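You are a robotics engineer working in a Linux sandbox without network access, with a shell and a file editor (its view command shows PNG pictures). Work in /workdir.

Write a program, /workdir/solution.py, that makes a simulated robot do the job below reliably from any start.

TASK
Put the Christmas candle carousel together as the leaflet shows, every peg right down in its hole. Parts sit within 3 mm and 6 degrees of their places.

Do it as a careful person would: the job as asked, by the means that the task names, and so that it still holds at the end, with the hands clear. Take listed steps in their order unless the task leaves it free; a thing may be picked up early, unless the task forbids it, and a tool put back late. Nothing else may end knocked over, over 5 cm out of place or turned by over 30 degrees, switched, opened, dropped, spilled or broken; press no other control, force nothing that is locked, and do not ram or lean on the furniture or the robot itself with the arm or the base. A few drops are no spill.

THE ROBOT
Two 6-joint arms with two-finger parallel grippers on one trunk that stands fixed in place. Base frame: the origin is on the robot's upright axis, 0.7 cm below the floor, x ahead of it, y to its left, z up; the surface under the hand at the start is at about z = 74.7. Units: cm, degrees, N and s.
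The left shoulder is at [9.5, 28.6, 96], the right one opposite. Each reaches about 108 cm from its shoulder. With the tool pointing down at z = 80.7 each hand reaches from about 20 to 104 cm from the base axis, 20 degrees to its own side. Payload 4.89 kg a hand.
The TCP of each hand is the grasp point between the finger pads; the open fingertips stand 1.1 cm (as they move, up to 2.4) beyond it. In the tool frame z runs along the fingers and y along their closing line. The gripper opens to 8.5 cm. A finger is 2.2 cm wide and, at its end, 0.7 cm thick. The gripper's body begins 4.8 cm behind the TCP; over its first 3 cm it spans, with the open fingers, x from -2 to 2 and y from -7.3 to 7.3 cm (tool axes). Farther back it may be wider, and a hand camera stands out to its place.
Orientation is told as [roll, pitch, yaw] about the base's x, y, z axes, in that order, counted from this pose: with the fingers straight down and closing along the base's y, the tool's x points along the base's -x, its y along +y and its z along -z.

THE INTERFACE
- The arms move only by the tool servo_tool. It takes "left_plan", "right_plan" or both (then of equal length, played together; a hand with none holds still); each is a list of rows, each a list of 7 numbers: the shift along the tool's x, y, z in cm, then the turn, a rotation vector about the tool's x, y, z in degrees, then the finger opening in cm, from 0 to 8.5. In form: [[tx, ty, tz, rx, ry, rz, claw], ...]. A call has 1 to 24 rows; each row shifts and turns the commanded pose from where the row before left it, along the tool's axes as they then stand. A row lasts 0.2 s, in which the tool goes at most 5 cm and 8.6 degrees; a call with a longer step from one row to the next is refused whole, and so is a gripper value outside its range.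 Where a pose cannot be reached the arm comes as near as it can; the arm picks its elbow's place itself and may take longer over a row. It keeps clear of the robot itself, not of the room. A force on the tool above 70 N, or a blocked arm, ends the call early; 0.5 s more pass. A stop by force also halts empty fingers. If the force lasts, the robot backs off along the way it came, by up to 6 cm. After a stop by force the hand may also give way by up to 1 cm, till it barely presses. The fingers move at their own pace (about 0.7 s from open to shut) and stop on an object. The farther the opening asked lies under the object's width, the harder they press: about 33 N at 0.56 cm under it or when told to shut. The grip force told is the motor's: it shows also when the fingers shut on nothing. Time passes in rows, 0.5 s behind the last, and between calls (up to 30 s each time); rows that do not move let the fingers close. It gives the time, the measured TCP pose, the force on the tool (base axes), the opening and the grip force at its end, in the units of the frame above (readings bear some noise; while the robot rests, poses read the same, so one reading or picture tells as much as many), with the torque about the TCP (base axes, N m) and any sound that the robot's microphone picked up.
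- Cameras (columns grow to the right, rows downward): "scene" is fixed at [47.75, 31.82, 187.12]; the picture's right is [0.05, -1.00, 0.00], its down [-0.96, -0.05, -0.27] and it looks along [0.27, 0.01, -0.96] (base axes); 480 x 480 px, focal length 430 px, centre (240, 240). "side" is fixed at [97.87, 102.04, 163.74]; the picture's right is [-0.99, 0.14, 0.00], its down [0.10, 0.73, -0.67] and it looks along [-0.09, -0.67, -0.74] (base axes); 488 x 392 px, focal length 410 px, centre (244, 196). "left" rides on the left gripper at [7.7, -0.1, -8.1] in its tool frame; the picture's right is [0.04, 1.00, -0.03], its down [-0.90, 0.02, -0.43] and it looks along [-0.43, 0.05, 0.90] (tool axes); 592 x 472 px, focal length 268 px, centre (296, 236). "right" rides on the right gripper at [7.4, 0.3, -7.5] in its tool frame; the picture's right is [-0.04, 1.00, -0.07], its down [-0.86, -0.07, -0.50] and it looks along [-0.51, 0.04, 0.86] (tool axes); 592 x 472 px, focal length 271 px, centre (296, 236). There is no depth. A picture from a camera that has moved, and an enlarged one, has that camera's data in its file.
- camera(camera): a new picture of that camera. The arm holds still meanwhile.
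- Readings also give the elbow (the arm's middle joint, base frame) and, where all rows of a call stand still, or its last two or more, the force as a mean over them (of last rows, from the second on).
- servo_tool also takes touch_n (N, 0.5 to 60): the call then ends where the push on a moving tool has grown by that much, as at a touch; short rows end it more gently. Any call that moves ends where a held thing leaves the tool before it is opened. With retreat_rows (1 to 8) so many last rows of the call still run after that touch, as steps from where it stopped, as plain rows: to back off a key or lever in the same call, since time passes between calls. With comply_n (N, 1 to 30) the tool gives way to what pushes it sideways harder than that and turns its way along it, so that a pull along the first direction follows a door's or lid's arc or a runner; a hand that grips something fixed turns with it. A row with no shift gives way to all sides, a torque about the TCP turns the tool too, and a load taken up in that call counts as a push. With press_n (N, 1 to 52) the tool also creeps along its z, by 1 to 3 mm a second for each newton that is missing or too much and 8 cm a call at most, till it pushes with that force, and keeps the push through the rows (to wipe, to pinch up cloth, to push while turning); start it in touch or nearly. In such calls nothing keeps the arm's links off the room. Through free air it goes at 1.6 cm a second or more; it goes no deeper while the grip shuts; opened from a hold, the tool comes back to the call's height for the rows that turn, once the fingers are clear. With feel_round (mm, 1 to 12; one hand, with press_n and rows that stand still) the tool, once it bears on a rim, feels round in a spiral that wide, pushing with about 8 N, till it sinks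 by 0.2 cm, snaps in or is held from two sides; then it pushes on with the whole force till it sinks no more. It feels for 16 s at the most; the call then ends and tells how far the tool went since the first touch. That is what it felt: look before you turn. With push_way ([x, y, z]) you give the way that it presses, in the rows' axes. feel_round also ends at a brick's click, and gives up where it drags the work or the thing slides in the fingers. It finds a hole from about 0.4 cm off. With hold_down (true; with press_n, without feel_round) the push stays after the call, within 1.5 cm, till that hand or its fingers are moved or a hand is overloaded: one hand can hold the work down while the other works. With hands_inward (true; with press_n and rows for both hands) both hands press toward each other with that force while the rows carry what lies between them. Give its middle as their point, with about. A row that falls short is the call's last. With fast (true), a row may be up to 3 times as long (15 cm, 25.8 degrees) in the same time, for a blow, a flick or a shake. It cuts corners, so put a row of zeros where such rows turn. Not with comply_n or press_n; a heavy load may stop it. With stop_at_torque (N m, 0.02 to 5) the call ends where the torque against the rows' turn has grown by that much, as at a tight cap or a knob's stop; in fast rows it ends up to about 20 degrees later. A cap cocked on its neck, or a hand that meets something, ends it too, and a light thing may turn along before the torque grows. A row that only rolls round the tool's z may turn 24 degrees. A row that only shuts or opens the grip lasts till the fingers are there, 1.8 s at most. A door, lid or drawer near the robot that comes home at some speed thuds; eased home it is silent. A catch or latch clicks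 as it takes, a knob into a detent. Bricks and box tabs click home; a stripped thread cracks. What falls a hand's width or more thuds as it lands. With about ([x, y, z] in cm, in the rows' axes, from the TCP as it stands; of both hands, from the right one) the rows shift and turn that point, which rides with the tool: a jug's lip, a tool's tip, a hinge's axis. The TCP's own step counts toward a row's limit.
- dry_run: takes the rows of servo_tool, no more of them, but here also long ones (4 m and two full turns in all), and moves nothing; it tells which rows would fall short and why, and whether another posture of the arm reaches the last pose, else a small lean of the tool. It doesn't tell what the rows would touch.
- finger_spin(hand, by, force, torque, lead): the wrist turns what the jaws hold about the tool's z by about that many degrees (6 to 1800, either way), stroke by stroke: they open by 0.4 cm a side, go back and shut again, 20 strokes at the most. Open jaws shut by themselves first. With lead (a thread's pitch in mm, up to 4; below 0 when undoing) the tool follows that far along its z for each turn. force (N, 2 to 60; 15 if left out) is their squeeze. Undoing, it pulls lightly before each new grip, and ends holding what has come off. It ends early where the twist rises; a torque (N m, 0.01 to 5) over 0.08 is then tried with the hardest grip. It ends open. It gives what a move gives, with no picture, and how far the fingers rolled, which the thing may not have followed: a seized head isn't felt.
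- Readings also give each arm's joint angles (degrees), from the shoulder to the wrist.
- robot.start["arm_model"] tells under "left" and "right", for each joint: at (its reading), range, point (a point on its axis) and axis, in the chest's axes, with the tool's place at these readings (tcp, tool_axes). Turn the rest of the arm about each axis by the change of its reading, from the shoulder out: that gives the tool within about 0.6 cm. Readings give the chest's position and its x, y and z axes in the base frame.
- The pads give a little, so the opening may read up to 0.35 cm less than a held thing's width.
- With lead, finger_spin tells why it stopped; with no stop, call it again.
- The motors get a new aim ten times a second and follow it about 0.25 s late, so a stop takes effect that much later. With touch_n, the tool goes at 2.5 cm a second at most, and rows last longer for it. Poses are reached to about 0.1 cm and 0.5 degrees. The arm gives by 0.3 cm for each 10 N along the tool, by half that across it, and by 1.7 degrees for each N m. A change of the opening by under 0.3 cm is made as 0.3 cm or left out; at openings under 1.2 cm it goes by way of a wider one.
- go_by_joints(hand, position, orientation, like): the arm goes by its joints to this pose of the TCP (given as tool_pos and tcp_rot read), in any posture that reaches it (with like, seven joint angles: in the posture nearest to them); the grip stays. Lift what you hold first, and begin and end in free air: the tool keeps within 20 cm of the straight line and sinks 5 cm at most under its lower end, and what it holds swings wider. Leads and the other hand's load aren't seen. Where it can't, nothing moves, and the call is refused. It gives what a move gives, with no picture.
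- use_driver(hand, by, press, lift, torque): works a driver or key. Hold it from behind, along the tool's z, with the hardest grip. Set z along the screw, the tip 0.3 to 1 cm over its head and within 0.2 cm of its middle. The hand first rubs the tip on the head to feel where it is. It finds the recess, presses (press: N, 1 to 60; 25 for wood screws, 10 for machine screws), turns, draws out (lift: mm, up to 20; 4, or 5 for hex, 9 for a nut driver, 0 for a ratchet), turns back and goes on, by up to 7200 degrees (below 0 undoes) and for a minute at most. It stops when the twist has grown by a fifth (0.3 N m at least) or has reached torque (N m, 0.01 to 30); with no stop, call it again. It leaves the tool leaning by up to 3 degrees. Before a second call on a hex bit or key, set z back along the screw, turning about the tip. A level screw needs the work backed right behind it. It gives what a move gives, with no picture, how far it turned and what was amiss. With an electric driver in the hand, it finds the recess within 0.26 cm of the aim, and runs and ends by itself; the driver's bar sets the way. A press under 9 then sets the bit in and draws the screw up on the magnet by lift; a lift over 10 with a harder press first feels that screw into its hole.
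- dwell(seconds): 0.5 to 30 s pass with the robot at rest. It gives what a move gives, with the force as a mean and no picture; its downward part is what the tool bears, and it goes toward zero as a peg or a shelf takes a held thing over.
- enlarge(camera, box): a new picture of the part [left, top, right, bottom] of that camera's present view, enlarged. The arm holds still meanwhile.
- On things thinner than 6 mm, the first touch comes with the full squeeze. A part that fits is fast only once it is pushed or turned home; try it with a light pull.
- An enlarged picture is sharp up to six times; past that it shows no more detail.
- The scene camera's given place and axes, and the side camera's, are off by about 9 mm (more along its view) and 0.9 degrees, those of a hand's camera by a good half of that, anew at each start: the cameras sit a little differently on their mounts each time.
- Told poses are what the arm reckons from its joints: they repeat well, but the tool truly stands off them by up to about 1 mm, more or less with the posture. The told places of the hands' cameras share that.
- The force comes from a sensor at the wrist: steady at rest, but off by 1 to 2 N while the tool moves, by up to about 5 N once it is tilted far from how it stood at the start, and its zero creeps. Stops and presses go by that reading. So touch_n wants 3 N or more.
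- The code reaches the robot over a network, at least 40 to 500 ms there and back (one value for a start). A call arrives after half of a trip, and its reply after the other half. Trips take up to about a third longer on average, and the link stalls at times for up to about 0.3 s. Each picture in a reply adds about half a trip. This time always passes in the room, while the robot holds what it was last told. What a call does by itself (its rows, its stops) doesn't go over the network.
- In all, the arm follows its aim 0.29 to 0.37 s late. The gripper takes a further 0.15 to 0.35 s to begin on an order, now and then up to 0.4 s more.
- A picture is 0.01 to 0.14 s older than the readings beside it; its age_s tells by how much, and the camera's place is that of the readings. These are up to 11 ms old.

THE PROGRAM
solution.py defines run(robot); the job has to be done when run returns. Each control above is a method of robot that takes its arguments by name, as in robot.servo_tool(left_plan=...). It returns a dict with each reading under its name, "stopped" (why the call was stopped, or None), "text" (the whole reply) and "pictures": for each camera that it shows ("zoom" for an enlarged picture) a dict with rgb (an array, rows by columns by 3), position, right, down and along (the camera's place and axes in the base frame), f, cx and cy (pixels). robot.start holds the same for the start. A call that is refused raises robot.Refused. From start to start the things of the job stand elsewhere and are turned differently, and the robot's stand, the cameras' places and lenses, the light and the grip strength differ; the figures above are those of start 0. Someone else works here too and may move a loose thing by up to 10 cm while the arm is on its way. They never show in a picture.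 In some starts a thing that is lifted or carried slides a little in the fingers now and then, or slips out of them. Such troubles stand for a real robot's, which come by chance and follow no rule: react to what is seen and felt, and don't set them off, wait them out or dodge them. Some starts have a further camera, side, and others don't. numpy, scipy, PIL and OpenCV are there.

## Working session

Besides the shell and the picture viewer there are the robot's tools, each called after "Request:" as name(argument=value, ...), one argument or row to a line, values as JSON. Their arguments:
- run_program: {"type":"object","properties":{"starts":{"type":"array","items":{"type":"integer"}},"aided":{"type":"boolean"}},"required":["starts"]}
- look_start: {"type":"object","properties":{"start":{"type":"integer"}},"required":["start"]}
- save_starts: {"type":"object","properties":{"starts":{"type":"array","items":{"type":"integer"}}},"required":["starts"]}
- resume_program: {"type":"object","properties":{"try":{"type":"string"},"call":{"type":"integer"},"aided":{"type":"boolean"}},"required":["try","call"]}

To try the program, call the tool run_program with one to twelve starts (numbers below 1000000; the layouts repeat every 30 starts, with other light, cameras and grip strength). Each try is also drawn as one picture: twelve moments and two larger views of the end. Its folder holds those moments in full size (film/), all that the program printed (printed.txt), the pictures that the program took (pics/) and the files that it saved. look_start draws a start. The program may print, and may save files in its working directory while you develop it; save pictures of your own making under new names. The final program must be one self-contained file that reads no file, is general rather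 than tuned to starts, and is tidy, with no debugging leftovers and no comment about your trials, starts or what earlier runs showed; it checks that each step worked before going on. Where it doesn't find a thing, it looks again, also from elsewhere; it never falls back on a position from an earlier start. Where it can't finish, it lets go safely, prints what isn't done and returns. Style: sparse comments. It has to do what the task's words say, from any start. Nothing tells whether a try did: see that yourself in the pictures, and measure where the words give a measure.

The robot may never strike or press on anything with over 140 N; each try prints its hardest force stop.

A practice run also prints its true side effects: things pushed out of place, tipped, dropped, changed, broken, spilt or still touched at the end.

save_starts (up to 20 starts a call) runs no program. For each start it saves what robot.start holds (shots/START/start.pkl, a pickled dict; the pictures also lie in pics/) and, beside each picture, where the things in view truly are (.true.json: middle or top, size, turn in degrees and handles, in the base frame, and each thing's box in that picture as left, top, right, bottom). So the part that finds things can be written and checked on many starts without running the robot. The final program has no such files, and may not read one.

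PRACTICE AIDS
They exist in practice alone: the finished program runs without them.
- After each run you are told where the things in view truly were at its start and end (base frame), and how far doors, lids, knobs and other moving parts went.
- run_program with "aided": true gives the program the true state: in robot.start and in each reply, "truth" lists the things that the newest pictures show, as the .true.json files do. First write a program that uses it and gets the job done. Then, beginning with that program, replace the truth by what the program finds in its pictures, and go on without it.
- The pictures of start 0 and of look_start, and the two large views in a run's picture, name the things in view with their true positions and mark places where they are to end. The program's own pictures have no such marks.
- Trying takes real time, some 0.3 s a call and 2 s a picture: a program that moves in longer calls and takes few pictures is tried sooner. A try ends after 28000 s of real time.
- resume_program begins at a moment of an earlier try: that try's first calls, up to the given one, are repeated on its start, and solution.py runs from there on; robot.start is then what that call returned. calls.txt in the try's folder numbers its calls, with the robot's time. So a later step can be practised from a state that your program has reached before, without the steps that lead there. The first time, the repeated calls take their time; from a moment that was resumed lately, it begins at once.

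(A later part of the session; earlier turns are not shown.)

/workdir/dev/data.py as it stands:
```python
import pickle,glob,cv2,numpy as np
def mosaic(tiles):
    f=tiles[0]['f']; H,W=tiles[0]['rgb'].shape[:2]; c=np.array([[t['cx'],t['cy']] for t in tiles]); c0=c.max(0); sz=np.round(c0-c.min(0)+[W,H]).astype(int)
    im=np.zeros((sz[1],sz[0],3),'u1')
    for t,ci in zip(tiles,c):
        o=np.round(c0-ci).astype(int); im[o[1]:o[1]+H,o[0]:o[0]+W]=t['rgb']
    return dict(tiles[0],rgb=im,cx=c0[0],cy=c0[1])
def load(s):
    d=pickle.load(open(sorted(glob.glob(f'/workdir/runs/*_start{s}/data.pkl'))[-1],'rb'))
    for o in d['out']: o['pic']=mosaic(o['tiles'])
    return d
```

```bash
cd /workdir && cat src/g_bench.py src/h_job.py
```

```text
# ---------------------------------------------------------------- what lies on the table

# The leaflet's steps: where on the base each kind of part goes, how high its foot ends, and how far it slides in.
STEPS = {"turntable": (HOLES["turntable"], -1.01, 1.01), "pillar": (HOLES["pillar"], -0.96, 0.96),
         "tree": (HOLES["tree"], -0.96, 0.96), "holder": (HOLES["holder"], -0.96, 0.96),
         "candle": (HOLES["holder"], 0.41, 1.32), "roof": ([(0, 0)], 10.08, 5.56), "fan": ([(0, 0)], 13.7, 1.94)}
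PLACES = [(kind, (*at, height)) for kind, (holes, height, _) in STEPS.items() for at in holes]
TELLTALES = {"roof": "red", "fan": "red", "turntable": "red", "tree": "green", "candle": "red", "holder": "brass", "pillar": "wood"}


class Bench:
    """The things on the table as last seen."""

    def __init__(self, board, scale):
        self.scale = scale
        self.shapes = {kind: Shape(kind, pieces, scale) for kind, pieces in SHAPES.items()}
        self.base = Thing(self.shapes["base"], board)
        self.mat = self.leaflet = None
        self.loose, self.seated, self.groups = [], {}, {}

    @property
    def floor(self):
        return self.mat.T[2, 3] - 1.15 * self.scale

    @property
    def mounted(self):
        return [Thing(self.shapes[kind], self.base.T @ T) for (kind, _), T in self.seated.items()]

    @property
    def fixtures(self):
        return [t for t in (self.base, self.mat, self.leaflet) if t]

    @property
    def things(self):
        return self.fixtures + self.mounted + self.loose

    @property
    def carousel(self):
        key = frozenset(self.seated)
        if key not in self.groups:
            self.groups = {key: joined([self.base] + self.mounted).shape}
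        return Thing(self.groups[key], self.base.T)

    @property
    def open_places(self):
        return [place for place in PLACES if place not in self.seated]

    def seat(self, place):
        return pose(np.multiply(place[1], self.scale))

    def find_mat(self, views):
        centres = self.base.T[:3, 3] + RANDOM.uniform([-17, -17, -1.4], [17, 17, -1.2], (150000, 3))
        guesses = level_guesses(centres, RANDOM.uniform(0, 360, len(centres)))
        found = search(self.shapes["mat"], guesses, views, [], self.base.T[2, 3] - 5, play=FLAT)
        if not found:
            raise Setback("the mat is not found")
        self.mat = found[0]

    def find_leaflet(self, views):
        centres = apply(self.mat.T, RANDOM.uniform([-60, -55, 12.2], [30, -18, 12.4], (120000, 3)))
        guesses = level_guesses(centres, bearing(self.mat.T[:3, 0]) + RANDOM.normal(0, 20, len(centres)))
        found = search(Shape("leaflet", LEAFLET), guesses, views, [], self.floor - 1, play=FLAT)
        self.leaflet = found[0] if found else self.leaflet

    def find_base(self, views, others=()):
        """Follows the base, also if it has been shifted."""
        carousel, others = self.carousel, [*others, *self.loose]
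        fit(carousel, views, others, play=(2, 2, 0.5, 3, 3, 5))
        if carousel.support < 0.4:
            centres = self.base.centre + RANDOM.uniform([-14, -14, 0], [14, 14, 0], (60000, 3))
            guesses = level_guesses(centres, bearing(self.base.T[:3, 0]) + RANDOM.uniform(-45, 45, len(centres)))
            for base in climb(self.base.shape, guesses, views, 4, True):
                other = Thing(carousel.shape, base.T)
                carousel = other if fit(other, views, others) > carousel.mark else carousel
        if carousel.support < 0.25:
            raise Setback("the base is not found")
        self.base.T = levelled(carousel.T) if angle(carousel.axis, UP) < 1 else carousel.T

    def find_parts(self, views):
        """Keeps the parts that still show where they were, looks for the others, and tells seated from loose."""
        parts = self.mounted + self.loose
        for part in parts:
            fit(part, views, self.fixtures + parts, play=FREE if part in self.loose else (0.1, 0.1, 0.3, 2, 2, 25))
        parts = [p for p in parts if (p.mark > 0.5 if p in self.loose else p.support > 0.25 or p.shown < 0.4)]
        space = apply(self.mat.T, grid(np.arange(-62, 62, 0.5), np.arange(-36, 32, 0.5), np.arange(-0.5, 5, 0.8)))
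        levels = self.floor + np.array([0, 0, 1.15, 1.15, 1.35, 3.07]) * self.scale
        for kind, colour in TELLTALES.items():
            missing = len(STEPS[kind][0]) - sum(part.kind == kind for part in parts)
            if missing:
                free = space[Terrain(self.fixtures[2:] + [p for p in parts if p.T[2, 3] < self.floor + 9], 0).height(space) == 0]
                guesses = colour_guesses(self.shapes[kind], colour, views, free, levels, 300000 if kind == "pillar" else 50000)
                parts += search(self.shapes[kind], guesses, views, self.fixtures + parts, self.floor, missing)
        self.loose, self.seated = [], {}
        for part in parts:
            place = next((place for place in self.open_places if self.holds(place, part)), None)
            if place:
                spin = bearing((inverse(self.base.T) @ part.T)[:3, 0]) * (part.kind == "fan")
                self.seated[place] = self.seat(place) @ spun(spin)
            else:
                self.loose.append(part)

    def holds(self, place, part):
        ideal = Thing(part.shape, self.base.T @ self.seat(place))
        tilt = angle(ideal.axis, part.axis)
        return place[0] == part.kind and norm(ideal.centre - part.centre) < 0.55 and (tilt < 8 or part.kind == "pillar" and tilt > 172)

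    def check(self, views, hand):
        """Makes sure that whatever the views show well is still where it was."""
        things = self.things
        for thing in things:
            if thing.kind in TELLTALES or thing is self.base:
                twin = Thing(thing.shape, thing.T)
                fit(twin, views, [t for t in things if t is not thing] + [hand], (0.3,), (0.15, 0.15, 0.15, 1, 1, 1))
                if twin.shown > 0.6 and twin.support < 0.15:
                    raise Setback(f"the {thing.kind} is no longer where it was")


# ---------------------------------------------------------------- the job

PARKED = pose((36, 66, 108), DOWNWARD)
LOOKOUT, WATCHED = np.array([38.0, -34.0, 107.0]), np.array([68.0, 18.0, 88.0])
# Survey views in the mat's frame: the point looked at, the eye, and the hand's turn.
SURVEY = (((15, -4, 0), (8, 26, 42), -88), ((-25, -4, 0), (-20, 24, 42), -88), ((-25, -4, 0), (-48, 4, 44), -28),
          ((18, 0, 0), (-12, -4, 42), -48), ((-22, 0, 0), (-6, -6, 46), -158))
# Views round the base, for finding the camera's error: bearing, distance, height, and the hand's turn.
CIRCUIT = ((90, 19, 33, -90), (180, 6, 34, -150), (180, 26, 31, 0), (-130, 20, 34, 100))
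HOPS = [np.zeros(3), *heading(np.array([0, 180, 60, 240, 120, 300])) * 0.22]


def around(point, radius):
    return point + grid([-radius, radius], [-radius, radius], [0])


class Job:
    def __init__(self, robot):
        self.arm, self.helper = Arm(robot, "left"), Arm(robot, "right")
        self.wrist = Camera(robot, "left", self.arm)
        self.observer = Camera(robot, "right", self.helper, 0.06)
        self.scene = Camera(robot, "scene", doubt=0.06)
        self.bench = None

    def terrain(self, without=None):
        return Terrain([t for t in self.bench.things + [self.helper.hand] if t is not without], self.bench.floor)

    def look_from(self, target, eye, yaw, terrain):
        """Takes the hand's camera as near to the eye point as is free and within reach."""
        for _ in range(80):
            R = swing(-UP, target - eye) @ turn(UP * yaw) @ DOWNWARD @ turn([0, 12, 0])
            goal = pose(eye - R @ self.wrist.mount[:3, 3], R)
            angles, spare, _ = self.arm.posture(goal)
            if spare < 1:
                eye = eye - heading(angles[0])
            elif abs(angles[3]) > 160:
                yaw -= 10 * np.sign(angles[3])
            elif terrain.gaps(self.arm.body(goal[None], 8.5))[0, -1] < 2:
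                eye = eye + UP
            else:
                return self.arm.travel(goal, terrain, 8.5)
        raise Setback("there is no free point of view")

    def overviews(self, terrain, each=lambda: None):
        """Views of the whole table from the hand's camera, never twice from quite the same places."""
        mat, views = self.bench.mat.T, []
        for target, eye, yaw in SURVEY:
            self.look_from(apply(mat, target), apply(mat, eye + RANDOM.uniform(-3, 3, 3) * [1, 1, 0]), yaw + bearing(mat[:3, 0]), terrain)
            views.append(self.wrist.shoot(zoom=2))
            each()
        return views

    def work_area(self):
        return apply(self.bench.mat.T, grid([-54, 50], [-24, 24], [-1, 14]))

    def get_acquainted(self):
        """Finds everything for the first time and corrects the three cameras by the base's holes."""
        guess = 77.5
        ahead = unit(WATCHED - LOOKOUT)
        right = unit(np.cross(UP, ahead))
        self.helper.go(pose(LOOKOUT, np.c_[right, np.cross(ahead, right), ahead]) @ inverse(self.observer.mount))
        self.arm.travel(PARKED, Terrain([], guess + 16))
        self.wrist.error = self.scene.error = self.observer.error = np.eye(4)
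        top = self.scene.shoot(zoom=3)
        holes = find_holes(top, guess)
        if holes is None:
            raise Setback("the base is not found")
        rough = self.bench = Bench(*board_guess(top, holes, guess))
        rough.find_mat([top])
        rough.find_leaflet([top])
        above_all = Terrain(rough.fixtures + [self.helper.hand], guess + (17 if rough.leaflet else 25))
        middle, close_ups = rough.base.T[:3, 3], []

        def close_up():
            close_ups.append(self.wrist.shoot(apply(rough.base.T, around(0, 10.5))))

        views = self.overviews(above_all, close_up)
        outward = bearing(middle - self.arm.shoulder)
        for way, distance, height, yaw in CIRCUIT:
            self.look_from(middle, middle + heading(outward + way) * distance + UP * height, outward + yaw, above_all)
            close_up()
        self.wrist.error, board, scale = calibrate(close_ups, rough.base.T, rough.scale)
        bench = self.bench = Bench(board, scale)
        drift = levelled(board) @ inverse(rough.base.T)
        views = [view.moved(view.T @ self.wrist.error) for view in views]
        bench.mat = Thing(bench.shapes["mat"], drift @ rough.mat.T)
        fit(bench.mat, views, [bench.base], (1.5, 1, 0.6, 0.35, 0.2), (2, 2, 1, 0, 0, 5))
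        wide = (1.2, 0.8, 0.5, 0.3, 0.2)
        views.append(aligned(top.moved(drift @ top.T), joined(bench.fixtures), reaches=wide))
        bench.find_leaflet(views)
        side = self.observer.shoot(self.work_area(), 3)
        views.append(aligned(side, joined([bench.mat, bench.base]), steps=grid([0], [0, -1, 1], [0, -1, 1], [0], [0], [0]),
                             reaches=wide[1:], play=(0.5, 1, 1, 0.5, 0.5, 0.5)))
        bench.find_parts(views)
        everything = joined(bench.things)
        for camera, raw, view in ((self.scene, top, views[-2]), (self.observer, side, views[-1])):
            camera.error = inverse(raw.T) @ aligned(view, everything).T

    def survey(self):
        bench = self.bench
        self.arm.travel(PARKED, self.terrain())
        views = [self.scene.shoot(self.work_area(), 3), self.observer.shoot(self.work_area(), 3)]
        views += self.overviews(Terrain(bench.things + [self.helper.hand], bench.floor + 22))
        bench.find_base(views)
        bench.find_parts(views)

    # ------------------------------------------------------------ taking a part

    def choose(self, parts, targets):
        """The part to move next and the number of its target, so that the hard parts keep the easy targets."""
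        costs, moves = best_moves(self.arm, [self.terrain(part) for part in parts] + [self.terrain()], parts, targets)
        pairs = [pair for pair in zip(*linear_sum_assignment(np.minimum(costs, 100))) if pair in moves]
        if not pairs:
            return None
        i, j = min(pairs, key=lambda pair: costs[pair] - 0.1 * norm(targets[pair[1]][:3, 3] - self.arm.shoulder))
        return parts[i], j, moves[i, j][1] @ moves[i, j][0].T

    def take(self, part, target, likely):
        """Looks at the part twice and grips it in a way that suits the target; gives the grip."""
        arm, bench, terrain = self.arm, self.bench, self.terrain()
        aside = unit(likely[:3, 1] * [1, 1, 0])
        aside *= 1 if aside @ (arm.shoulder - part.centre) > 0 else -1
        eye = part.centre + (0.55 * aside + 0.83 * UP) * (22 + part.shape.radius)
        self.look_from(part.centre, eye, arm.posture(likely)[0] @ [1, 0, 0, 1], terrain)
        views = [self.wrist.shoot(around(part.centre, 9)), self.observer.shoot(np.vstack([t.points for t in [bench.carousel] + bench.loose]))]
        bench.check(views, arm.hand)
        fit(part, views, bench.things + [arm.hand])
        moves = best_moves(arm, [self.terrain(part)] * 2, [part], [target])[1]
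        if part.support < 0.3 or not moves:
            raise Setback(f"the {part.kind} does not lie as expected")
        grip, part.T = moves[0, 0]
        goal = part.T @ grip.T
        hover = min(part.points[:, 2].max() - apply(goal, gripper(round(grip.width * 10)).points)[:, 2].min(), 5) + 1
        arm.travel(shifted(goal, UP * hover), terrain, grip.width + ROOM_TO_TAKE)
        views.append(self.wrist.shoot(np.vstack([part.points, around(part.centre, 4)])))
        fit(part, views, bench.things)
        twin = Thing(part.shape, part.T)
        fit(twin, views[-1:], [t for t in bench.things if t is not part], (0.25,), (0.1, 0.1, 0.1, 1, 1, 1))
        if twin.shown > 0.15 and twin.support < 0.25:
            raise Setback(f"the {part.kind} is no longer where it was")
        goal = part.T @ grip.T
        arm.creep(shifted(goal, UP * (hover - 0.4)))
        if arm.creep(goal, 0.5, touch_n=6):
            if arm.tool[2, 3] > goal[2, 3] + 0.4:
                raise Setback("the fingers met something")
            arm.creep(shifted(arm.tool, UP * 0.15))
        arm.grip(max(grip.width - 0.8, 0))
        if abs(arm.width - grip.width + 0.1) > 0.3 + 0.05 * grip.width:
            arm.grip(max(grip.width, arm.width) + ROOM_TO_TAKE)
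            raise Setback(f"the fingers missed the {part.kind}")
        bench.loose.remove(part)
        arm.held = Thing(part.shape, inverse(arm.tool) @ part.T)
        return grip

    # ------------------------------------------------------------ putting it in

    def measure(self, fixture, spot):
        """Finds the fixture, and the held part in the fingers, anew."""
        arm, bench = self.arm, self.bench
        group = bench.carousel if fixture is bench.base else Thing(fixture.shape, fixture.T)
        shown = np.vstack([apply(arm.tool, arm.held.points), around(spot, 7)])
        near, side = self.wrist.shoot(shown), self.observer.shoot(shown)
        part = Thing(arm.held.shape, arm.tool @ arm.held.T)
        fit(group, [near], bench.loose + [part], play=(0.3, 0.3, 0.04, 0, 0, 1))
        if group.shown > 0.03 and group.support < 0.3 and fixture is bench.base:
            bench.find_base([self.observer.shoot(self.work_area(), 3), self.wrist.shoot()], [part, arm.hand])
            return
        fixture.T = group.T
        side = aligned(side, group, bench.loose + [part, arm.hand], reaches=(0.4, 0.2), play=(0.15, 0.15, 0.15, 0, 0, 0))
        others = bench.loose + [group, arm.hand]
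        slides = [offset(part.T @ pose(part.shape.centre), nudged(arm.tool, step) @ arm.held.T @ pose(part.shape.centre))
                  for step in grid([0, -0.6, 0.6], [0], [0, 0.7, -0.7], [0], [0, -10, 10], [0])]
        refit(part, [near, side], others, slides, 0.5, play=(0.5, 0.1, 0.5, 0.7, 10, 1) if part.kind in ROUND else FREE)
        if part.support < 0.2:
            raise Setback(f"the {part.kind} is not seen in the fingers")
        arm.held.T = inverse(arm.tool) @ part.T

    def line_up(self, grip, fixture, seat, height):
        """Brings the held part to that height over its seat; gives the seat, turned as suits the hand."""
        arm = self.arm
        for _ in range(4):
            terrain, poses = self.terrain(), alike(arm.held.shape, fixture.T @ seat)
            held = Grip(inverse(arm.held.T), grip.width, 0, 0)
            cost, k = best_pose(arm, terrain, shifted(poses @ held.T, UP * 0.15), held, ROOM_TO_LEAVE)
            if np.isinf(cost):
                break
            turned = inverse(fixture.T) @ poses[k]
            arm.travel(self.tool_over(fixture, turned, UP * height), terrain)
            self.measure(fixture, apply(fixture.T, seat[:3, 3] * [1, 1, 0]))
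            miss = offset(arm.tool, self.tool_over(fixture, turned, UP * height))
            if norm(miss[:3]) < 0.6 and norm(miss[3:]) < 5:
                return turned
        raise Setback(f"the {arm.held.kind} can't be lined up as it is held")

    def tool_over(self, fixture, seat, shift):
        return fixture.T @ shifted(seat, shift) @ inverse(self.arm.held.T)

    def press_in(self, fixture, seat, depth, hops):
        """Lowers the held part till it stops, at each hop in turn; tells whether it went right down."""
        arm = self.arm

        def lower(hop, force):
            arm.creep(self.tool_over(fixture, seat, hop - UP * (0.3 + 0.03 * force)), 0.25, touch_n=force)
            return (inverse(fixture.T) @ arm.tool @ arm.held.T)[2, 3] - seat[2, 3]

        left = depth
        for hop in hops:
            arm.creep(self.tool_over(fixture, seat, hop + UP * (left + 0.4)))
            left = lower(hop, 6)
            if 0.2 < left < min(depth, 1.3) - 0.4:
                left = lower(hop, 20)
            if left < 0.25:
                return True
        return False

    def put_in(self, grip, fixture, seat, depth):
        arm, kind = self.arm, self.arm.held.kind
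        for hops in (HOPS[:1], HOPS, HOPS):
            turned = self.line_up(grip, fixture, seat, depth + 1.3)
            if self.press_in(fixture, turned, depth, hops):
                self.let_go()
                return turned
            arm.creep(self.tool_over(fixture, turned, UP * (depth + 1.3)))
        raise Setback(f"the {kind} does not go in")

    def let_go(self):
        arm = self.arm
        arm.grip(min(arm.width + ROOM_TO_LEAVE, 8.5))
        arm.held = None

    def add_part(self):
        bench = self.bench
        kind = bench.open_places[0][0]
        places = [place for place in bench.open_places if place[0] == kind]
        parts = [part for part in bench.loose if part.kind == kind]
        if not parts:
            raise Setback(f"a {kind} is not found")
        choice = self.choose(parts, [bench.base.T @ bench.seat(place) for place in places])
        if not choice:
            raise Setback(f"no {kind} can be gripped")
        part, j, likely = choice
        seat = bench.seat(places[j])
        grip = self.take(part, bench.base.T @ seat, likely)
        bench.seated[places[j]] = self.put_in(grip, bench.base, seat, STEPS[kind][2] * bench.scale)

    def work(self):
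        self.get_acquainted()
        for _ in range(3):
            try:
                while self.bench.open_places:
                    self.add_part()
            except Setback as setback:
                print("Looking again:", setback)
                if self.arm.held:
                    self.let_go()
            self.survey()
            if not self.bench.open_places:
                break
        self.arm.travel(PARKED, self.terrain())


def run(robot):
    Job(robot).work()
```

```bash
cd /workdir && cat dev/log.py dev/rl.py dev/common.py; cat runs/009_start91/log.txt | cut -c1-220 | head -150
```

```text
# ======== dev logging
import time as _t, pickle as _p, os as _os, traceback as _tb, sys as _sys
np.set_printoptions(suppress=True,linewidth=200,precision=2)
_S=dict(n=0,t=0,v=0,f=None,t0=_t.time(),depth=0,truth=None,recent=[])
def _log(*a):
    if _S['f'] is None: _S['f']=open('log.txt','w')
    print('[%d %.0f %.0f]'%(_S['n'],_S['t'],_t.time()-_S['t0']),*a,file=_S['f'],flush=True)
class _R:
    def __init__(s,r): s._r=r; s.start=r.start; s.Refused=r.Refused
    def __getattr__(s,name):
        def f(**k):
            o=getattr(s._r,name)(**k); _S['n']+=1; _S['t']=o.get('time_s') or _S['t']
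            if o.get('truth'): _S['truth']=o['truth']
            if name=='servo_tool' and (o['stopped'] or len(k)>1): _log('   servo',{a:b for a,b in k.items() if 'plan' not in a},(o['stopped'] or '')[:18],'F',o['left_ft_force'],'w',o['left_width'])
            if o.get('stopped') and o['stopped'][30:60] not in _S.setdefault('said',set()): _S['said'].add(o['stopped'][30:60]); _log('   FULL',o['stopped'])
            return o
        return f
def _d(x):
    if isinstance(x,Thing): return '%s@%s t%.0f'%(x.kind,x.centre.round(1),angle(x.axis,UP))
    if isinstance(x,Grip): return 'grip(lean %.0f c%.1f cost%.1f)'%(angle(x.T[:3,2],-UP),x.contact,x.cost)
    if isinstance(x,(bool,np.bool_,str,type(None))): return str(x)
    return ''
def _wrap(cls,name,after=None):
    old=getattr(cls,name)
    def f(self,*a,**k):
        _log(name,*[_d(x) for x in a])
        try: r=old(self,*a,**k)
        except Setback as e:
            if not hasattr(e,'told'): e.told=1; _log('!! SETBACK',e)
            raise
        if after: after(self,r,*a)
        return r
    setattr(cls,name,f)
_shoot=Camera.shoot
def _sh(self,*a,**k):
    v=_shoot(self,*a,**k); _S['v']+=1; _os.makedirs('views',exist_ok=True); n=_S['v']; _S['recent']=[x for x in _S['recent'][-20:]]+[(v.rgb,n)]
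    j=_S['job']; b=j.bench
    _p.dump(dict(jpg=cv2.imencode('.jpg',v.rgb,[cv2.IMWRITE_JPEG_QUALITY,97,cv2.IMWRITE_JPEG_SAMPLING_FACTOR,cv2.IMWRITE_JPEG_SAMPLING_FACTOR_444])[1],valid=cv2.imencode('.png',v.valid)[1],T=v.T,f=v.f,centre=v.centre,doubt=v.doubt,cam=self.name,error=self.error,call=_S['n'],tool=j.arm.tool,width=j.arm.width,truth=_S['truth'],
       scale=b and b.scale,things=b and [(t.kind,t.T) for t in b.things],seated=b and b.seated,held=j.arm.held and (j.arm.held.kind,j.arm.held.T)),open('views/%03d.pkl'%n,'wb'))
    return v
Camera.shoot=_sh
def _ids(views): return [next((n for r,n in _S['recent'] if r is v.rgb),0) for v in views]
def _fitlog(name):
    old=globals()[name]
    def f(thing,views,*a,**k):
        who=_sys._getframe(1).f_code.co_name; T0=thing.T; c0=thing.centre; r=old(thing,views,*a,**k)
        if who in('take','measure','get_acquainted','find_base','aligned','examine') or (who=='check' and thing.shown>.3 and thing.support<.3):
            _log('   fit',who,thing.kind,_ids(views),'d',thing.centre-c0,offset(T0,thing.T)[3:].round(1),'sup %.2f shown %.2f'%(thing.support,thing.shown))
            _p.dump((_S['n'],who,thing.kind,thing.T,_ids(views),[v.T for v in views]),open('fits.pkl','ab'))
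        return r
    globals()[name]=f
_fitlog('fit'); _fitlog('refit')
_wrap(Bench,'find_parts',lambda s,r,V:(_log('   views',_ids(V),'scale %.3f'%s.scale,_d(s.base),'mat z %.2f'%s.mat.T[2,3],'seated',len(s.seated),'loose',len(s.loose),'; '.join('%s m%.2f'%(_d(t),t.mark) for t in s.loose)),_p.dump(dict(scale=s.scale,ids=_ids(V),Ts=[v.T for v in V],things=[(t.kind,t.T) for t in s.things],seated=s.seated),open('survey%d.pkl'%_S['n'],'wb'))))
_wrap(Job,'take',lambda s,r,*a:_log('   ->',_d(r),'w',s.arm.width,'q',s.arm.posture(s.arm.tool)[0].round()))
_wrap(Job,'press_in',lambda s,r,fx,seat,*a:_log('   ->',r,'off',(inverse(fx.T)@s.arm.tool@s.arm.held.T)[:3,3]-seat[:3,3],'q',s.arm.posture(s.arm.tool)[0].round()))
for _n in ('survey','move_base','relay','set_down','park'):
    if hasattr(Job,_n): _wrap(Job,_n)
_init=Job.__init__
def _ji(s,r): _S['job']=s; _init(s,r)
Job.__init__=_ji
_run=run
def run(robot):
    _p.dump({k:v for k,v in robot.start.items()},open('start.pkl','wb'))
    try: _run(_R(robot))
    except Exception: _log(_tb.format_exc()); print(_tb.format_exc()[-400:])
    _log('end cpu %.0f'%_t.process_time())
from common import *
def rundir(s): return sorted(glob.glob(f'/workdir/runs/*_start{s}*'))[-1] if '_' not in str(s) else '/workdir/runs/'+s
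def rview(d,n):
    r=pickle.load(open(f'{d}/views/{n:03d}.pkl','rb')); return View(cv2.imdecode(r['jpg'],1),r['T'],r['f'],r['centre'],cv2.imdecode(r['valid'],0),r['doubt']),r
def fits(d):
    f=open(d+'/fits.pkl','rb'); L=[]
    while 1:
        try: L.append(pickle.load(f))
        except EOFError: return L
def mkbench(r):
    T=dict(r['things']); b=Bench(T['base'],r['scale']); b.mat=Thing(b.shapes['mat'],T['mat']); b.leaflet=Thing(Shape('leaflet',LEAFLET),T['leaflet']) if 'leaflet' in T else None
    b.seated=dict(r['seated']); b.loose=[Thing(b.shapes[k],t) for k,t in r['things'][len(b.fixtures)+len(b.seated):]]; return b
class RB:
    def __init__(s,d): s.start=pickle.load(open(d+'/start.pkl','rb'))
if __name__=='__main__':
    d=rundir(sys.argv[1]); F=fits(d); ims=[]; W=int(os.environ.get('W',592))
    for n in map(int,sys.argv[2:]):
        v,r=rview(d,n); b=mkbench(r); hand=Thing(gripper(round(r['width']*10)),r['tool']); things=b.things+([hand] if r['cam']!='left' else [])
        if r['held']: things.append(Thing(b.shapes[r['held'][0]],r['tool']@r['held'][1]))
        for call,who,kind,T,ids,Ts in F:
            if n in ids and who!='aligned' and who!='check':
                v=v.moved(Ts[ids.index(n)])
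                if kind=='group':
                    D=T@inverse(b.base.T)
                    for t in [things[0]]+things[len(b.fixtures):len(b.fixtures)+len(b.seated)]: t.T=D@t.T
                else: min([t for t in things if t.kind==kind],key=lambda t:norm(t.T[:3,3]-T[:3,3])).T=T
        im=draw(v,things) if not os.environ.get('RAW') else v.rgb.copy()
        if r['cam']=='right': im=im[::-1,::-1].copy()
        im=cv2.resize(im,(W,W*im.shape[0]//im.shape[1]),interpolation=cv2.INTER_AREA); cv2.putText(im,str(n),(4,16),0,.5,(255,0,255),1); ims.append(im)
    H=max(i.shape[0] for i in ims); ims=[np.pad(i,((0,H-i.shape[0]),(0,0),(0,0))) for i in ims]; c=int(os.environ.get('C',3))
    save('v/a.png',[ims[i:i+c] for i in range(0,len(ims),c)])
import sys,time,glob,os; sys.path.insert(0,'/workdir/dev')
from data import *
for f in sorted(glob.glob('/workdir/src/*.py')): exec(compile(open(f).read(),f,'exec'))
np.set_printoptions(suppress=True,linewidth=200,precision=2)
COLOUR_NAMES.append('grey')
SS=[60,61,62,63,68,69,70,73,74,75,76,80,82,84,87]
NAMES={'wooden fir tree':'tree','carousel candle':'candle','candle holder':'holder','carousel pillar':'pillar','carousel roof':'roof','carousel base':'base','carousel fan':'fan','snowman turntable':'turntable'}
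def mk(o):
    p=o['pic']; valid=np.zeros(p['rgb'].shape[:2],'u1'); valid[3:-3,3:-3]=1
    if o['tag']=='survey': valid[550:,:380]=0; valid[570:,750:]=0
    return View(p['rgb'],camera_pose(p),p['f'],[p['cx']-.5,p['cy']-.5],valid)
def prep(s):
    d=load(s); sc=mk(d['out'][1]); h=find_holes(sc,77.5); B,k=board_guess(sc,h,77.5)
    e,B,k=calibrate([mk(o) for o in d['out'] if o['tag']=='cal'],B,k)[:3]
    V=[mk(d['out'][i]) for i in (3,5,7,9)]; V=[v.moved(v.T@e) for v in V]
    P,q=hole_sighting(sc,B)
    f=least_squares(lambda x:np.r_[(sc.moved(nudged(sc.T,x)).project(apply(B,P*k))-q).ravel()/.3,x/.7],np.zeros(6))
    d['e']=e
    return d,[sc.moved(nudged(sc.T,f.x))]+V,B,k
def vis(t,eye,others,sp=.25):
    X=t.outline(eye,sp)[0]
    for o in others:
        if o is not t: X=X[~o.hides(eye,X)]
    return X
def draw(v,things):
    im=v.rgb.copy()
    for t in things:
        for u in v.project(vis(t,v.eye,things,.4)): cv2.circle(im,tuple(int(x) for x in (np.clip(u,-99,3000)*16).round()),12,(255,0,255),-1,cv2.LINE_AA,4)
    return im
def crop(view,things,c,r,size=200,others=(),dots=True):
    R=swing(view.T[:3,2],c-view.eye)@view.T[:3,:3]; f=size/2/r*norm(c-view.eye); K=lambda f,c:np.array([[f,0,c[0]],[0,f,c[1]],[0,0,1]])
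    im=cv2.warpPerspective(view.rgb,K(f,[size/2]*2)@R.T@view.T[:3,:3]@np.linalg.inv(K(view.f,view.centre)),(size,size),flags=cv2.INTER_CUBIC)
    v=View(im,pose(view.eye,R),f,[size/2]*2)
    for t in things:
        for u in v.project(vis(t,view.eye,others)): cv2.circle(im,tuple(int(x) for x in (u*16).round()),12,(255,0,255),-1,cv2.LINE_AA,4)
    return im
def save(name,rows):
    rows=[np.hstack(r) if isinstance(r,list) else r for r in rows]; W=max(r.shape[1] for r in rows)
    cv2.imwrite(name,np.vstack([np.pad(r,((0,0),(0,W-r.shape[1]),(0,0))) for r in rows])[...,::-1])
[49 40 42]    fit get_acquainted mat [2, 4, 6, 8, 10] d [-0.01 -0.05 -0.24] [-0. -0.  0.] sup 0.53 shown 3.79
[49 40 43]    fit aligned group [1] d [-0.05 -0.01 -0.21] [-0.  -0.5 -0. ] sup 0.76 shown 1.00
[53 40 49]    fit aligned group [16] d [-0.01 -0.16 -0.19] [ 0.4  0.3 -0.1] sup 0.53 shown 1.00
[53 40 49] find_parts 
[53 40 66]    views [2, 4, 6, 8, 10, 1, 16] scale 1.020 base@[79.7 34.3 76.6] t0 mat z 75.53 seated 0 loose 19 roof@[82.7 54.4 76.8] t1 m0.62; fan@[102.1  66.5  78. ] t0 m0.64; turntable@[97.8 43.  84.1] t0 m0.65; tree@[
[53 40 66]    fit aligned group [1] d [-0.01 -0.01  0.01] [-0.  0. -0.] sup 0.86 shown 1.00
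[53 40 66]    fit aligned group [16] d [-0.02 -0.08  0.04] [ 0.  0. -0.] sup 0.67 shown 0.99
[53 40 67] take turntable@[97.8 43.  84.1] t0  
[56 65 85]    fit take turntable [17, 18] d [-0.07 -0.1   0.04] [ 0.1 -0.6 -0. ] sup 0.71 shown 1.99
[58 68 88]    fit take turntable [17, 18, 19] d [-0.04  0.08 -0.01] [0.5 0.1 0. ] sup 0.68 shown 2.99
[58 68 88]    fit take turntable [19] d [ 0.07  0.04 -0.03] [-0.1  0.3 -0. ] sup 0.69 shown 0.99
[60 72 91]    servo {'touch_n': 6}  F [-0.5, -0.1, 0.7] w 2.15
[61 73 94]    -> grip(lean 15 c3.6 cost0.0) w 0.61 q [ 9. 15.  1.  2.]
[62 76 98]    servo {} stopped in row 8 ( F [0.4, 0.3, 0.8] w 0.0
[62 76 98]    FULL stopped in row 8 (left hand): the held thing left the tool; the commanded pose is now the measured one
[63 77 99] survey
[99 100 131]    fit find_base group [20, 21, 22, 23, 24, 25, 26] d [0.02 0.01 0.04] [ 0.2 -0.1 -0. ] sup 0.71 shown 6.57
[99 100 131] find_parts 
[99 100 134]    views [20, 21, 22, 23, 24, 25, 26] scale 1.020 base@[79.7 34.3 76.6] t0 mat z 75.53 seated 0 loose 19 roof@[82.7 54.4 76.9] t1 m0.62; fan@[102.1  66.5  78. ] t1 m0.60; tree@[65.5 30.8 78.7] t1 m0.70; tree
[99 100 134] take turntable@[81.1 38.1 85.6] t22  
[102 108 143]    fit take turntable [27, 28] d [ 0.12  0.14 -0.11] [-0.6  0.1 -0. ] sup 0.76 shown 1.87
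[104 111 146]    fit take turntable [27, 28, 29] d [-0.1  -0.19  0.05] [ 0.4  0.6 -0. ] sup 0.66 shown 2.84
[104 111 146]    fit take turntable [29] d [-0.05  0.   -0.03] [ 0.1 -0.3 -0. ] sup 0.82 shown 0.95
[106 114 150]    servo {'touch_n': 6}  F [0.1, -0.9, 0.9] w 2.2
[107 116 153]    -> grip(lean 10 c3.5 cost0.0) w 0.55 q [ 12.   6. -10. -42.]
[110 118 160]    fit measure group [30] d [-0.05 -0.02 -0.02] [-0. -0. -0.] sup 0.96 shown 0.64
[110 118 160]    fit aligned group [31] d [ 0.05  0.03 -0.04] [ 0. -0.  0.] sup 0.86 shown 0.69
[110 118 160]    fit measure turntable [30, 31] d [ 0.02 -0.01 -0.  ] [-0.  -0.2  0. ] sup 0.82 shown 1.49
[110 118 160] press_in base@[79.7 34.3 76.6] t0   
[112 122 167]    servo {'touch_n': 6} stopped in row 8 ( F [-0.8, -0.7, 1.4] w 0.55
[112 122 167]    FULL stopped in row 8 (left hand): the force on the tool changed by as much as was asked; the commanded pose now lies on the row's line, as far along as the tool got
[112 122 167]    -> True off [-0.03 -0.02 -0.06] q [  5. -10.  -0.   3.]
[113 124 170] take pillar@[68.6 12.6 81.9] t180  
[117 128 176]    fit take pillar [32, 33] d [-0.09 -0.08 -0.09] [ 0.  -0.3  0. ] sup 0.81 shown 1.61
[119 131 180]    fit take pillar [32, 33, 34] d [0.04 0.07 0.09] [-0.3  0.1  0. ] sup 0.79 shown 2.63
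[119 131 180]    fit take pillar [34] d [ 0.02 -0.    0.03] [-0.   0.1  0. ] sup 0.83 shown 1.00
[121 135 183]    servo {'touch_n': 6}  F [-0.4, -0.3, 0.9] w 3.16
[122 136 185]    -> grip(lean 0 c2.0 cost0.0) w 1.51 q [-14.   0.   0.  -5.]
[125 140 192]    fit measure group [35] d [-0.    0.01 -0.01] [-0. -0.  0.] sup 0.88 shown 0.45
[125 140 192]    fit aligned group [36] d [ 0.07  0.01 -0.03] [ 0. -0.  0.] sup 0.84 shown 0.84
[125 140 192]    fit measure pillar [35, 36] d [ 0.03 -0.02  0.05] [ 0.4 -0.5 -0. ] sup 0.89 shown 1.26
[125 140 192] press_in base@[79.7 34.3 76.6] t0   
[127 144 198]    servo {'touch_n': 6} stopped in row 8 ( F [-0.3, -0.6, 1.4] w 1.48
[127 144 198]    -> True off [0.02 0.04 0.02] q [ 4. -0. -0.  3.]
[128 145 202] take pillar@[59.3  2.5 81.9] t0  
[132 150 209]    fit take pillar [37, 38] d [-0.03 -0.06 -0.01] [-0.3  0.1 -0. ] sup 0.87 shown 1.94
[134 153 212]    fit take pillar [37, 38, 39] d [0.04 0.07 0.11] [-0.1 -0.1  0. ] sup 0.83 shown 2.94
[134 153 212]    fit take pillar [39] d [ 0.01 -0.01  0.04] [-0.   0.1  0. ] sup 0.89 shown 1.00
[136 156 216]    servo {'touch_n': 6}  F [0.4, -0.6, 0.9] w 3.13
[137 158 219]    -> grip(lean 0 c2.0 cost0.0) w 1.48 q [-25.   0.   0.  -4.]
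[140 162 227]    fit measure group [40] d [ 0.03 -0.    0.  ] [-0. -0.  0.] sup 0.83 shown 0.58
[140 162 227]    fit aligned group [41] d [ 0.03  0.04 -0.04] [ 0. -0.  0.] sup 0.83 shown 0.72
[140 162 227]    fit measure pillar [40, 41] d [ 0.04 -0.09 -0.06] [-0.4  0.4 -0. ] sup 0.88 shown 1.20
[140 162 227] press_in base@[79.7 34.3 76.6] t0   
[142 166 234]    servo {'touch_n': 6} stopped in row 8 ( F [-0.1, -0.5, 1.2] w 1.48
[142 166 234]    -> True off [-0.07  0.01 -0.05] q [  0.   1.  -0. -69.]
[143 167 239] take pillar@[73.2 17.7 81.9] t0  
[147 172 246]    fit take pillar [42, 43] d [-0.1  -0.1  -0.02] [-0.3  0.1  0. ] sup 0.78 shown 1.94
[149 175 249]    fit take pillar [42, 43, 44] d [0.02 0.08 0.09] [ 0.1 -0.1 -0. ] sup 0.75 shown 2.92
[149 175 249]    fit take pillar [44] d [0.05 0.   0.03] [ 0.1  0.  -0. ] sup 0.78 shown 0.97
[151 179 252]    servo {'touch_n': 6}  F [0.0, -0.9, 0.1] w 3.13
[152 180 254]    -> grip(lean 0 c2.0 cost0.0) w 1.48 q [-9.  0.  0.  5.]
[155 186 263]    fit measure group [45] d [-0.08 -0.06 -0.03] [ 0. -0.  0.] sup 0.76 shown 0.52
[155 186 263]    fit aligned group [46] d [0.08 0.04 0.02] [ 0. -0.  0.] sup 0.84 shown 0.92
[155 186 264]    fit measure pillar [45, 46] d [ 0.02  0.1  -0.04] [-0.2  0.3  0. ] sup 0.79 shown 1.49
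[155 186 264] press_in base@[79.6 34.3 76.6] t0   
[157 189 269]    servo {'touch_n': 6} stopped in row 8 ( F [-0.1, -0.6, 1.7] w 1.48
[157 189 269]    -> True off [-0.04 -0.06  0.  ] q [ 9.  0.  1. 62.]
[158 190 270] take pillar@[64.   7.5 81.9] t0  
[162 196 275]    fit take pillar [47, 48] d [-0.07 -0.08 -0.01] [-0.1 -0.1 -0. ] sup 0.81 shown 1.94
[164 198 278]    fit take pillar [47, 48, 49] d [0.03 0.07 0.1 ] [-0.2  0.   0. ] sup 0.80 shown 2.94
[164 198 278]    fit take pillar [49] d [ 0.03 -0.    0.04] [-0.   0.2  0. ] sup 0.84 shown 1.00
[166 202 281]    servo {'touch_n': 6}  F [0.1, -0.5, 0.3] w 3.13
[167 203 284]    -> grip(lean 0 c2.0 cost0.0) w 1.48 q [-19.   0.   0.   3.]
[170 207 290]    fit measure group [50] d [0.03 0.05 0.  ] [-0.  -0.  -0.1] sup 0.96 shown 0.53
[170 207 290]    fit aligned group [51] d [0.08 0.02 0.  ] [ 0. -0.  0.] sup 0.84 shown 0.90
[170 207 290]    fit measure pillar [50, 51] d [ 0.08  0.   -0.03] [-0.   0.1  0. ] sup 0.84 shown 1.39
[170 207 290] press_in base@[79.7 34.3 76.6] t0   
[172 210 296]    servo {'touch_n': 6} stopped in row 8 ( F [0.4, -0.2, 1.3] w 1.48
[172 210 296]    -> True off [-0.04 -0.04  0.01] q [5. 0. 0. 1.]
[173 212 300] take tree@[63.  40.5 78.7] t0  
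[177 217 306]    fit take tree [52, 53] d [-0.1  -0.11 -0.08] [-0.3  0.3 -0. ] sup 0.66 shown 2.00
[179 220 310]    fit take tree [52, 53, 54] d [-0.    0.04  0.08] [0.5 0.2 0. ] sup 0.61 shown 3.00
[179 220 310]    fit take tree [54] d [0.05 0.02 0.01] [-0.  0.  0.] sup 0.59 shown 1.00
[181 224 314]    servo {'touch_n': 6}  F [0.0, -0.4, 0.8] w 4.03
[182 226 316]    -> grip(lean 10 c0.9 cost0.4) w 2.44 q [11. 10.  1.  6.]
[186 234 328]    fit measure group [55] d [-0.04  0.01  0.02] [-0.  -0.   0.1] sup 0.87 shown 0.28
[186 234 328]    fit aligned group [56] d [ 0.09  0.   -0.01] [ 0. -0.  0.] sup 0.86 shown 0.91
[186 234 329]    fit measure tree [55, 56] d [-0.13  0.15 -0.07] [ 0.2  0.2 -0. ] sup 0.49 shown 1.11
[186 234 329] press_in base@[79.6 34.3 76.6] t0   
[188 238 335]    servo {'touch_n': 6} stopped in row 8 ( F [-0.3, -1.1, 1.0] w 2.44
[188 238 335]    -> True off [-0.06 -0.04 -0.07] q [ -2.  -7.   8. 134.]
[189 239 339] take tree@[67.2 42.5 78.8] t0  
[193 247 347]    fit take tree [57, 58] d [-0.12 -0.07 -0.06] [ 0.2 -0.5 -0. ] sup 0.72 shown 2.00
[195 250 351]    fit take tree [57, 58, 59] d [0.02 0.03 0.09] [ 0.1 -0.1 -0. ] sup 0.66 shown 3.00
[195 250 351]    fit take tree [59] d [0.03 0.   0.01] [-0. -0.  0.] sup 0.64 shown 1.00
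[197 254 355]    servo {'touch_n': 6}  F [-0.1, 0.2, 0.9] w 4.03
[198 257 359]    -> grip(lean 10 c0.9 cost0.4) w 2.44 q [13. 10.  1.  1.]
[202 264 372]    fit measure group [60] d [ 0.02 -0.1  -0.02] [ 0.   0.  -0.1] sup 0.86 shown 0.28
[202 264 372]    fit aligned group [61] d [0.03 0.04 0.04] [ 0. -0.  0.] sup 0.82 shown 0.96
[202 264 372]    fit measure tree [60, 61] d [-0.13 -0.06 -0.04] [0.3 0.7 0. ] sup 0.64 shown 1.35
[202 264 372] press_in base@[79.6 34.2 76.6] t0   
[204 268 380]    servo {'touch_n': 6} stopped in row 8 ( F [-0.1, -1.2, 1.8] w 2.44
[204 268 380]    -> True off [-0.02 -0.02 -0.  ] q [  11.   -8.   -7. -138.]
[205 269 383] take tree@[65.5 30.8 78.7] t1  
[209 276 392]    fit take tree [62, 63] d [-0.06 -0.09 -0.08] [-0.7  0.3 -0. ] sup 0.80 shown 1.98
[211 279 395]    fit take tree [62, 63, 64] d [0.01 0.02 0.1 ] [-0.2  0.2 -0. ] sup 0.77 shown 2.98
[211 279 395]    fit take tree [64] d [0.04 0.02 0.01] [-0.  -0.1  0. ] sup 0.87 shown 1.00
[213 283 399]    servo {'touch_n': 6}  F [-0.1, 0.3, 0.6] w 4.03
[214 286 404]    -> grip(lean 10 c0.9 cost0.1) w 2.44 q [-0.  8.  5. 33.]
[217 289 411]    fit measure group [65] d [0.08 0.12 0.01] [-0. -0.  0.] sup 0.81 shown 0.25
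[217 289 411]    fit aligned group [66] d [ 0.05  0.04 -0.01] [0. 0. 0.] sup 0.73 shown 0.49
[217 289 411]    fit measure tree [65, 66] d [ 0.11  0.1  -0.06] [ 0.4  0.5 -0. ] sup 0.73 shown 1.50
[217 289 411] press_in base@[79.7 34.3 76.6] t0   
[219 292 417]    servo {'touch_n': 6} stopped in row 8 ( F [-0.3, -0.4, 1.8] w 2.44
[219 292 417]    -> True off [-0.02  0.08 -0.06] q [-2.  7.  7. 47.]
[220 294 421] take tree@[42.  20.4 77.5] t1  
[224 299 427]    fit take tree [67, 68] d [ 0.02 -0.16  0.14] [ 0.1 -0.9  0. ] sup 0.60 shown 2.00
[226 302 430]    fit take tree [67, 68, 69] d [ 0.02  0.09 -0.11] [ 0.4 -0.5  0. ] sup 0.57 shown 2.99
[226 302 430]    fit take tree [69] d [-0.01  0.02 -0.  ] [-0.   0.1  0. ] sup 0.62 shown 1.00
[228 306 434]    servo {'touch_n': 6}  F [0.4, -0.7, 1.2] w 4.09
[229 309 436]    -> grip(lean 10 c0.9 cost0.4) w 2.41 q [ -8.   8.  -6. -36.]
[232 313 443]    fit measure group [70] d [ 0.02 -0.09 -0.  ] [-0.   0.  -0.1] sup 0.76 shown 0.27
[232 313 443]    fit aligned group [71] d [-0.03  0.05  0.01] [ 0. -0.  0.] sup 0.79 shown 0.98
[232 313 444]    fit measure tree [70, 71] d [ 0.06 -0.05 -0.02] [-0.  1. -0.] sup 0.69 shown 1.24
[232 313 444] press_in base@[79.7 34.2 76.6] t0   
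[234 317 450]    servo {'touch_n': 6} stopped in row 8 ( F [0.4, -0.6, 2.1] w 2.41
[234 317 450]    -> True off [ 0.03 -0.02 -0.07] q [ 12.   7.  -8. -48.]
[235 318 456] take holder@[72.9 50.6 77. ] t2  
[239 325 463]    fit take holder [72, 73] d [-0.14 -0.05  0.  ] [-0.7 -0.2  0. ] sup 0.70 shown 2.00
[241 327 466]    fit take holder [72, 73, 74] d [0.06 0.01 0.01] [ 0.9 -1.5 -0. ] sup 0.72 shown 3.00
[241 327 466]    fit take holder [74] d [ 0.07  0.01 -0.05] [ 0.5 -0.2  0. ] sup 0.86 shown 1.00
[243 330 468]    servo {'touch_n': 6}  F [-0.1, -0.6, 1.0] w 3.51
[244 331 471]    -> grip(lean 5 c0.9 cost0.4) w 1.97 q [19. -4. -1. -9.]
[247 335 478]    fit measure group [75] d [-0.1   0.08  0.01] [-0.  0.  0.] sup 0.58 shown 0.27
[247 335 478]    fit aligned group [76] d [ 0.06 -0.03 -0.01] [ 0. -0.  0.] sup 0.80 shown 0.95
[247 335 478]    fit measure holder [75, 76] d [ 0.13  0.03 -0.04] [ 0.1 -2.6  0. ] sup 0.73 shown 1.27
[247 335 478] press_in base@[79.6 34.3 76.6] t0   
[249 338 483]    servo {'touch_n': 6} stopped in row 6 ( F [-0.3, -0.9, -0.4] w 1.97
[249 338 483]    -> False off [-0.07  0.04  0.87] q [ 5. -7. -4. 25.]
[253 344 491]    fit measure group [77] d [-0.02 -0.05  0.01] [-0.  -0.  -0.1] sup 0.50 shown 0.25
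[253 344 491]    fit aligned group [78] d [ 0.03 -0.   -0.  ] [ 0. -0.  0.] sup 0.79 shown 0.96
[253 344 491]    fit measure holder [77, 78] d [-0.   -0.02  0.08] [ 0.1 -2.1  0. ] sup 0.64 shown 0.98
[253 344 491] press_in base@[79.6 34.3 76.6] t0   
[255 348 499]    servo {'touch_n': 6} stopped in row 8 ( F [0.3, -0.9, 1.1] w 1.97
[255 348 499]    -> True off [-0.13 -0.03  0.13] q [  3.  -9.   3. -24.]
[256 349 502] take holder@[45.9 27.1 75.5] t47  
[260 355 508]    fit take holder [79, 80] d [0.09 0.03 0.02] [-0.4  0.4  0. ] sup 0.79 shown 2.00
[262 358 511]    fit take holder [79, 80, 81] d [-0.11 -0.08  0.02] [-0.9  2.6  0. ] sup 0.74 shown 3.00
[262 358 511]    fit take holder [81] d [-0.01 -0.01 -0.  ] [0.2 0.4 0. ] sup 0.84 shown 1.00
```

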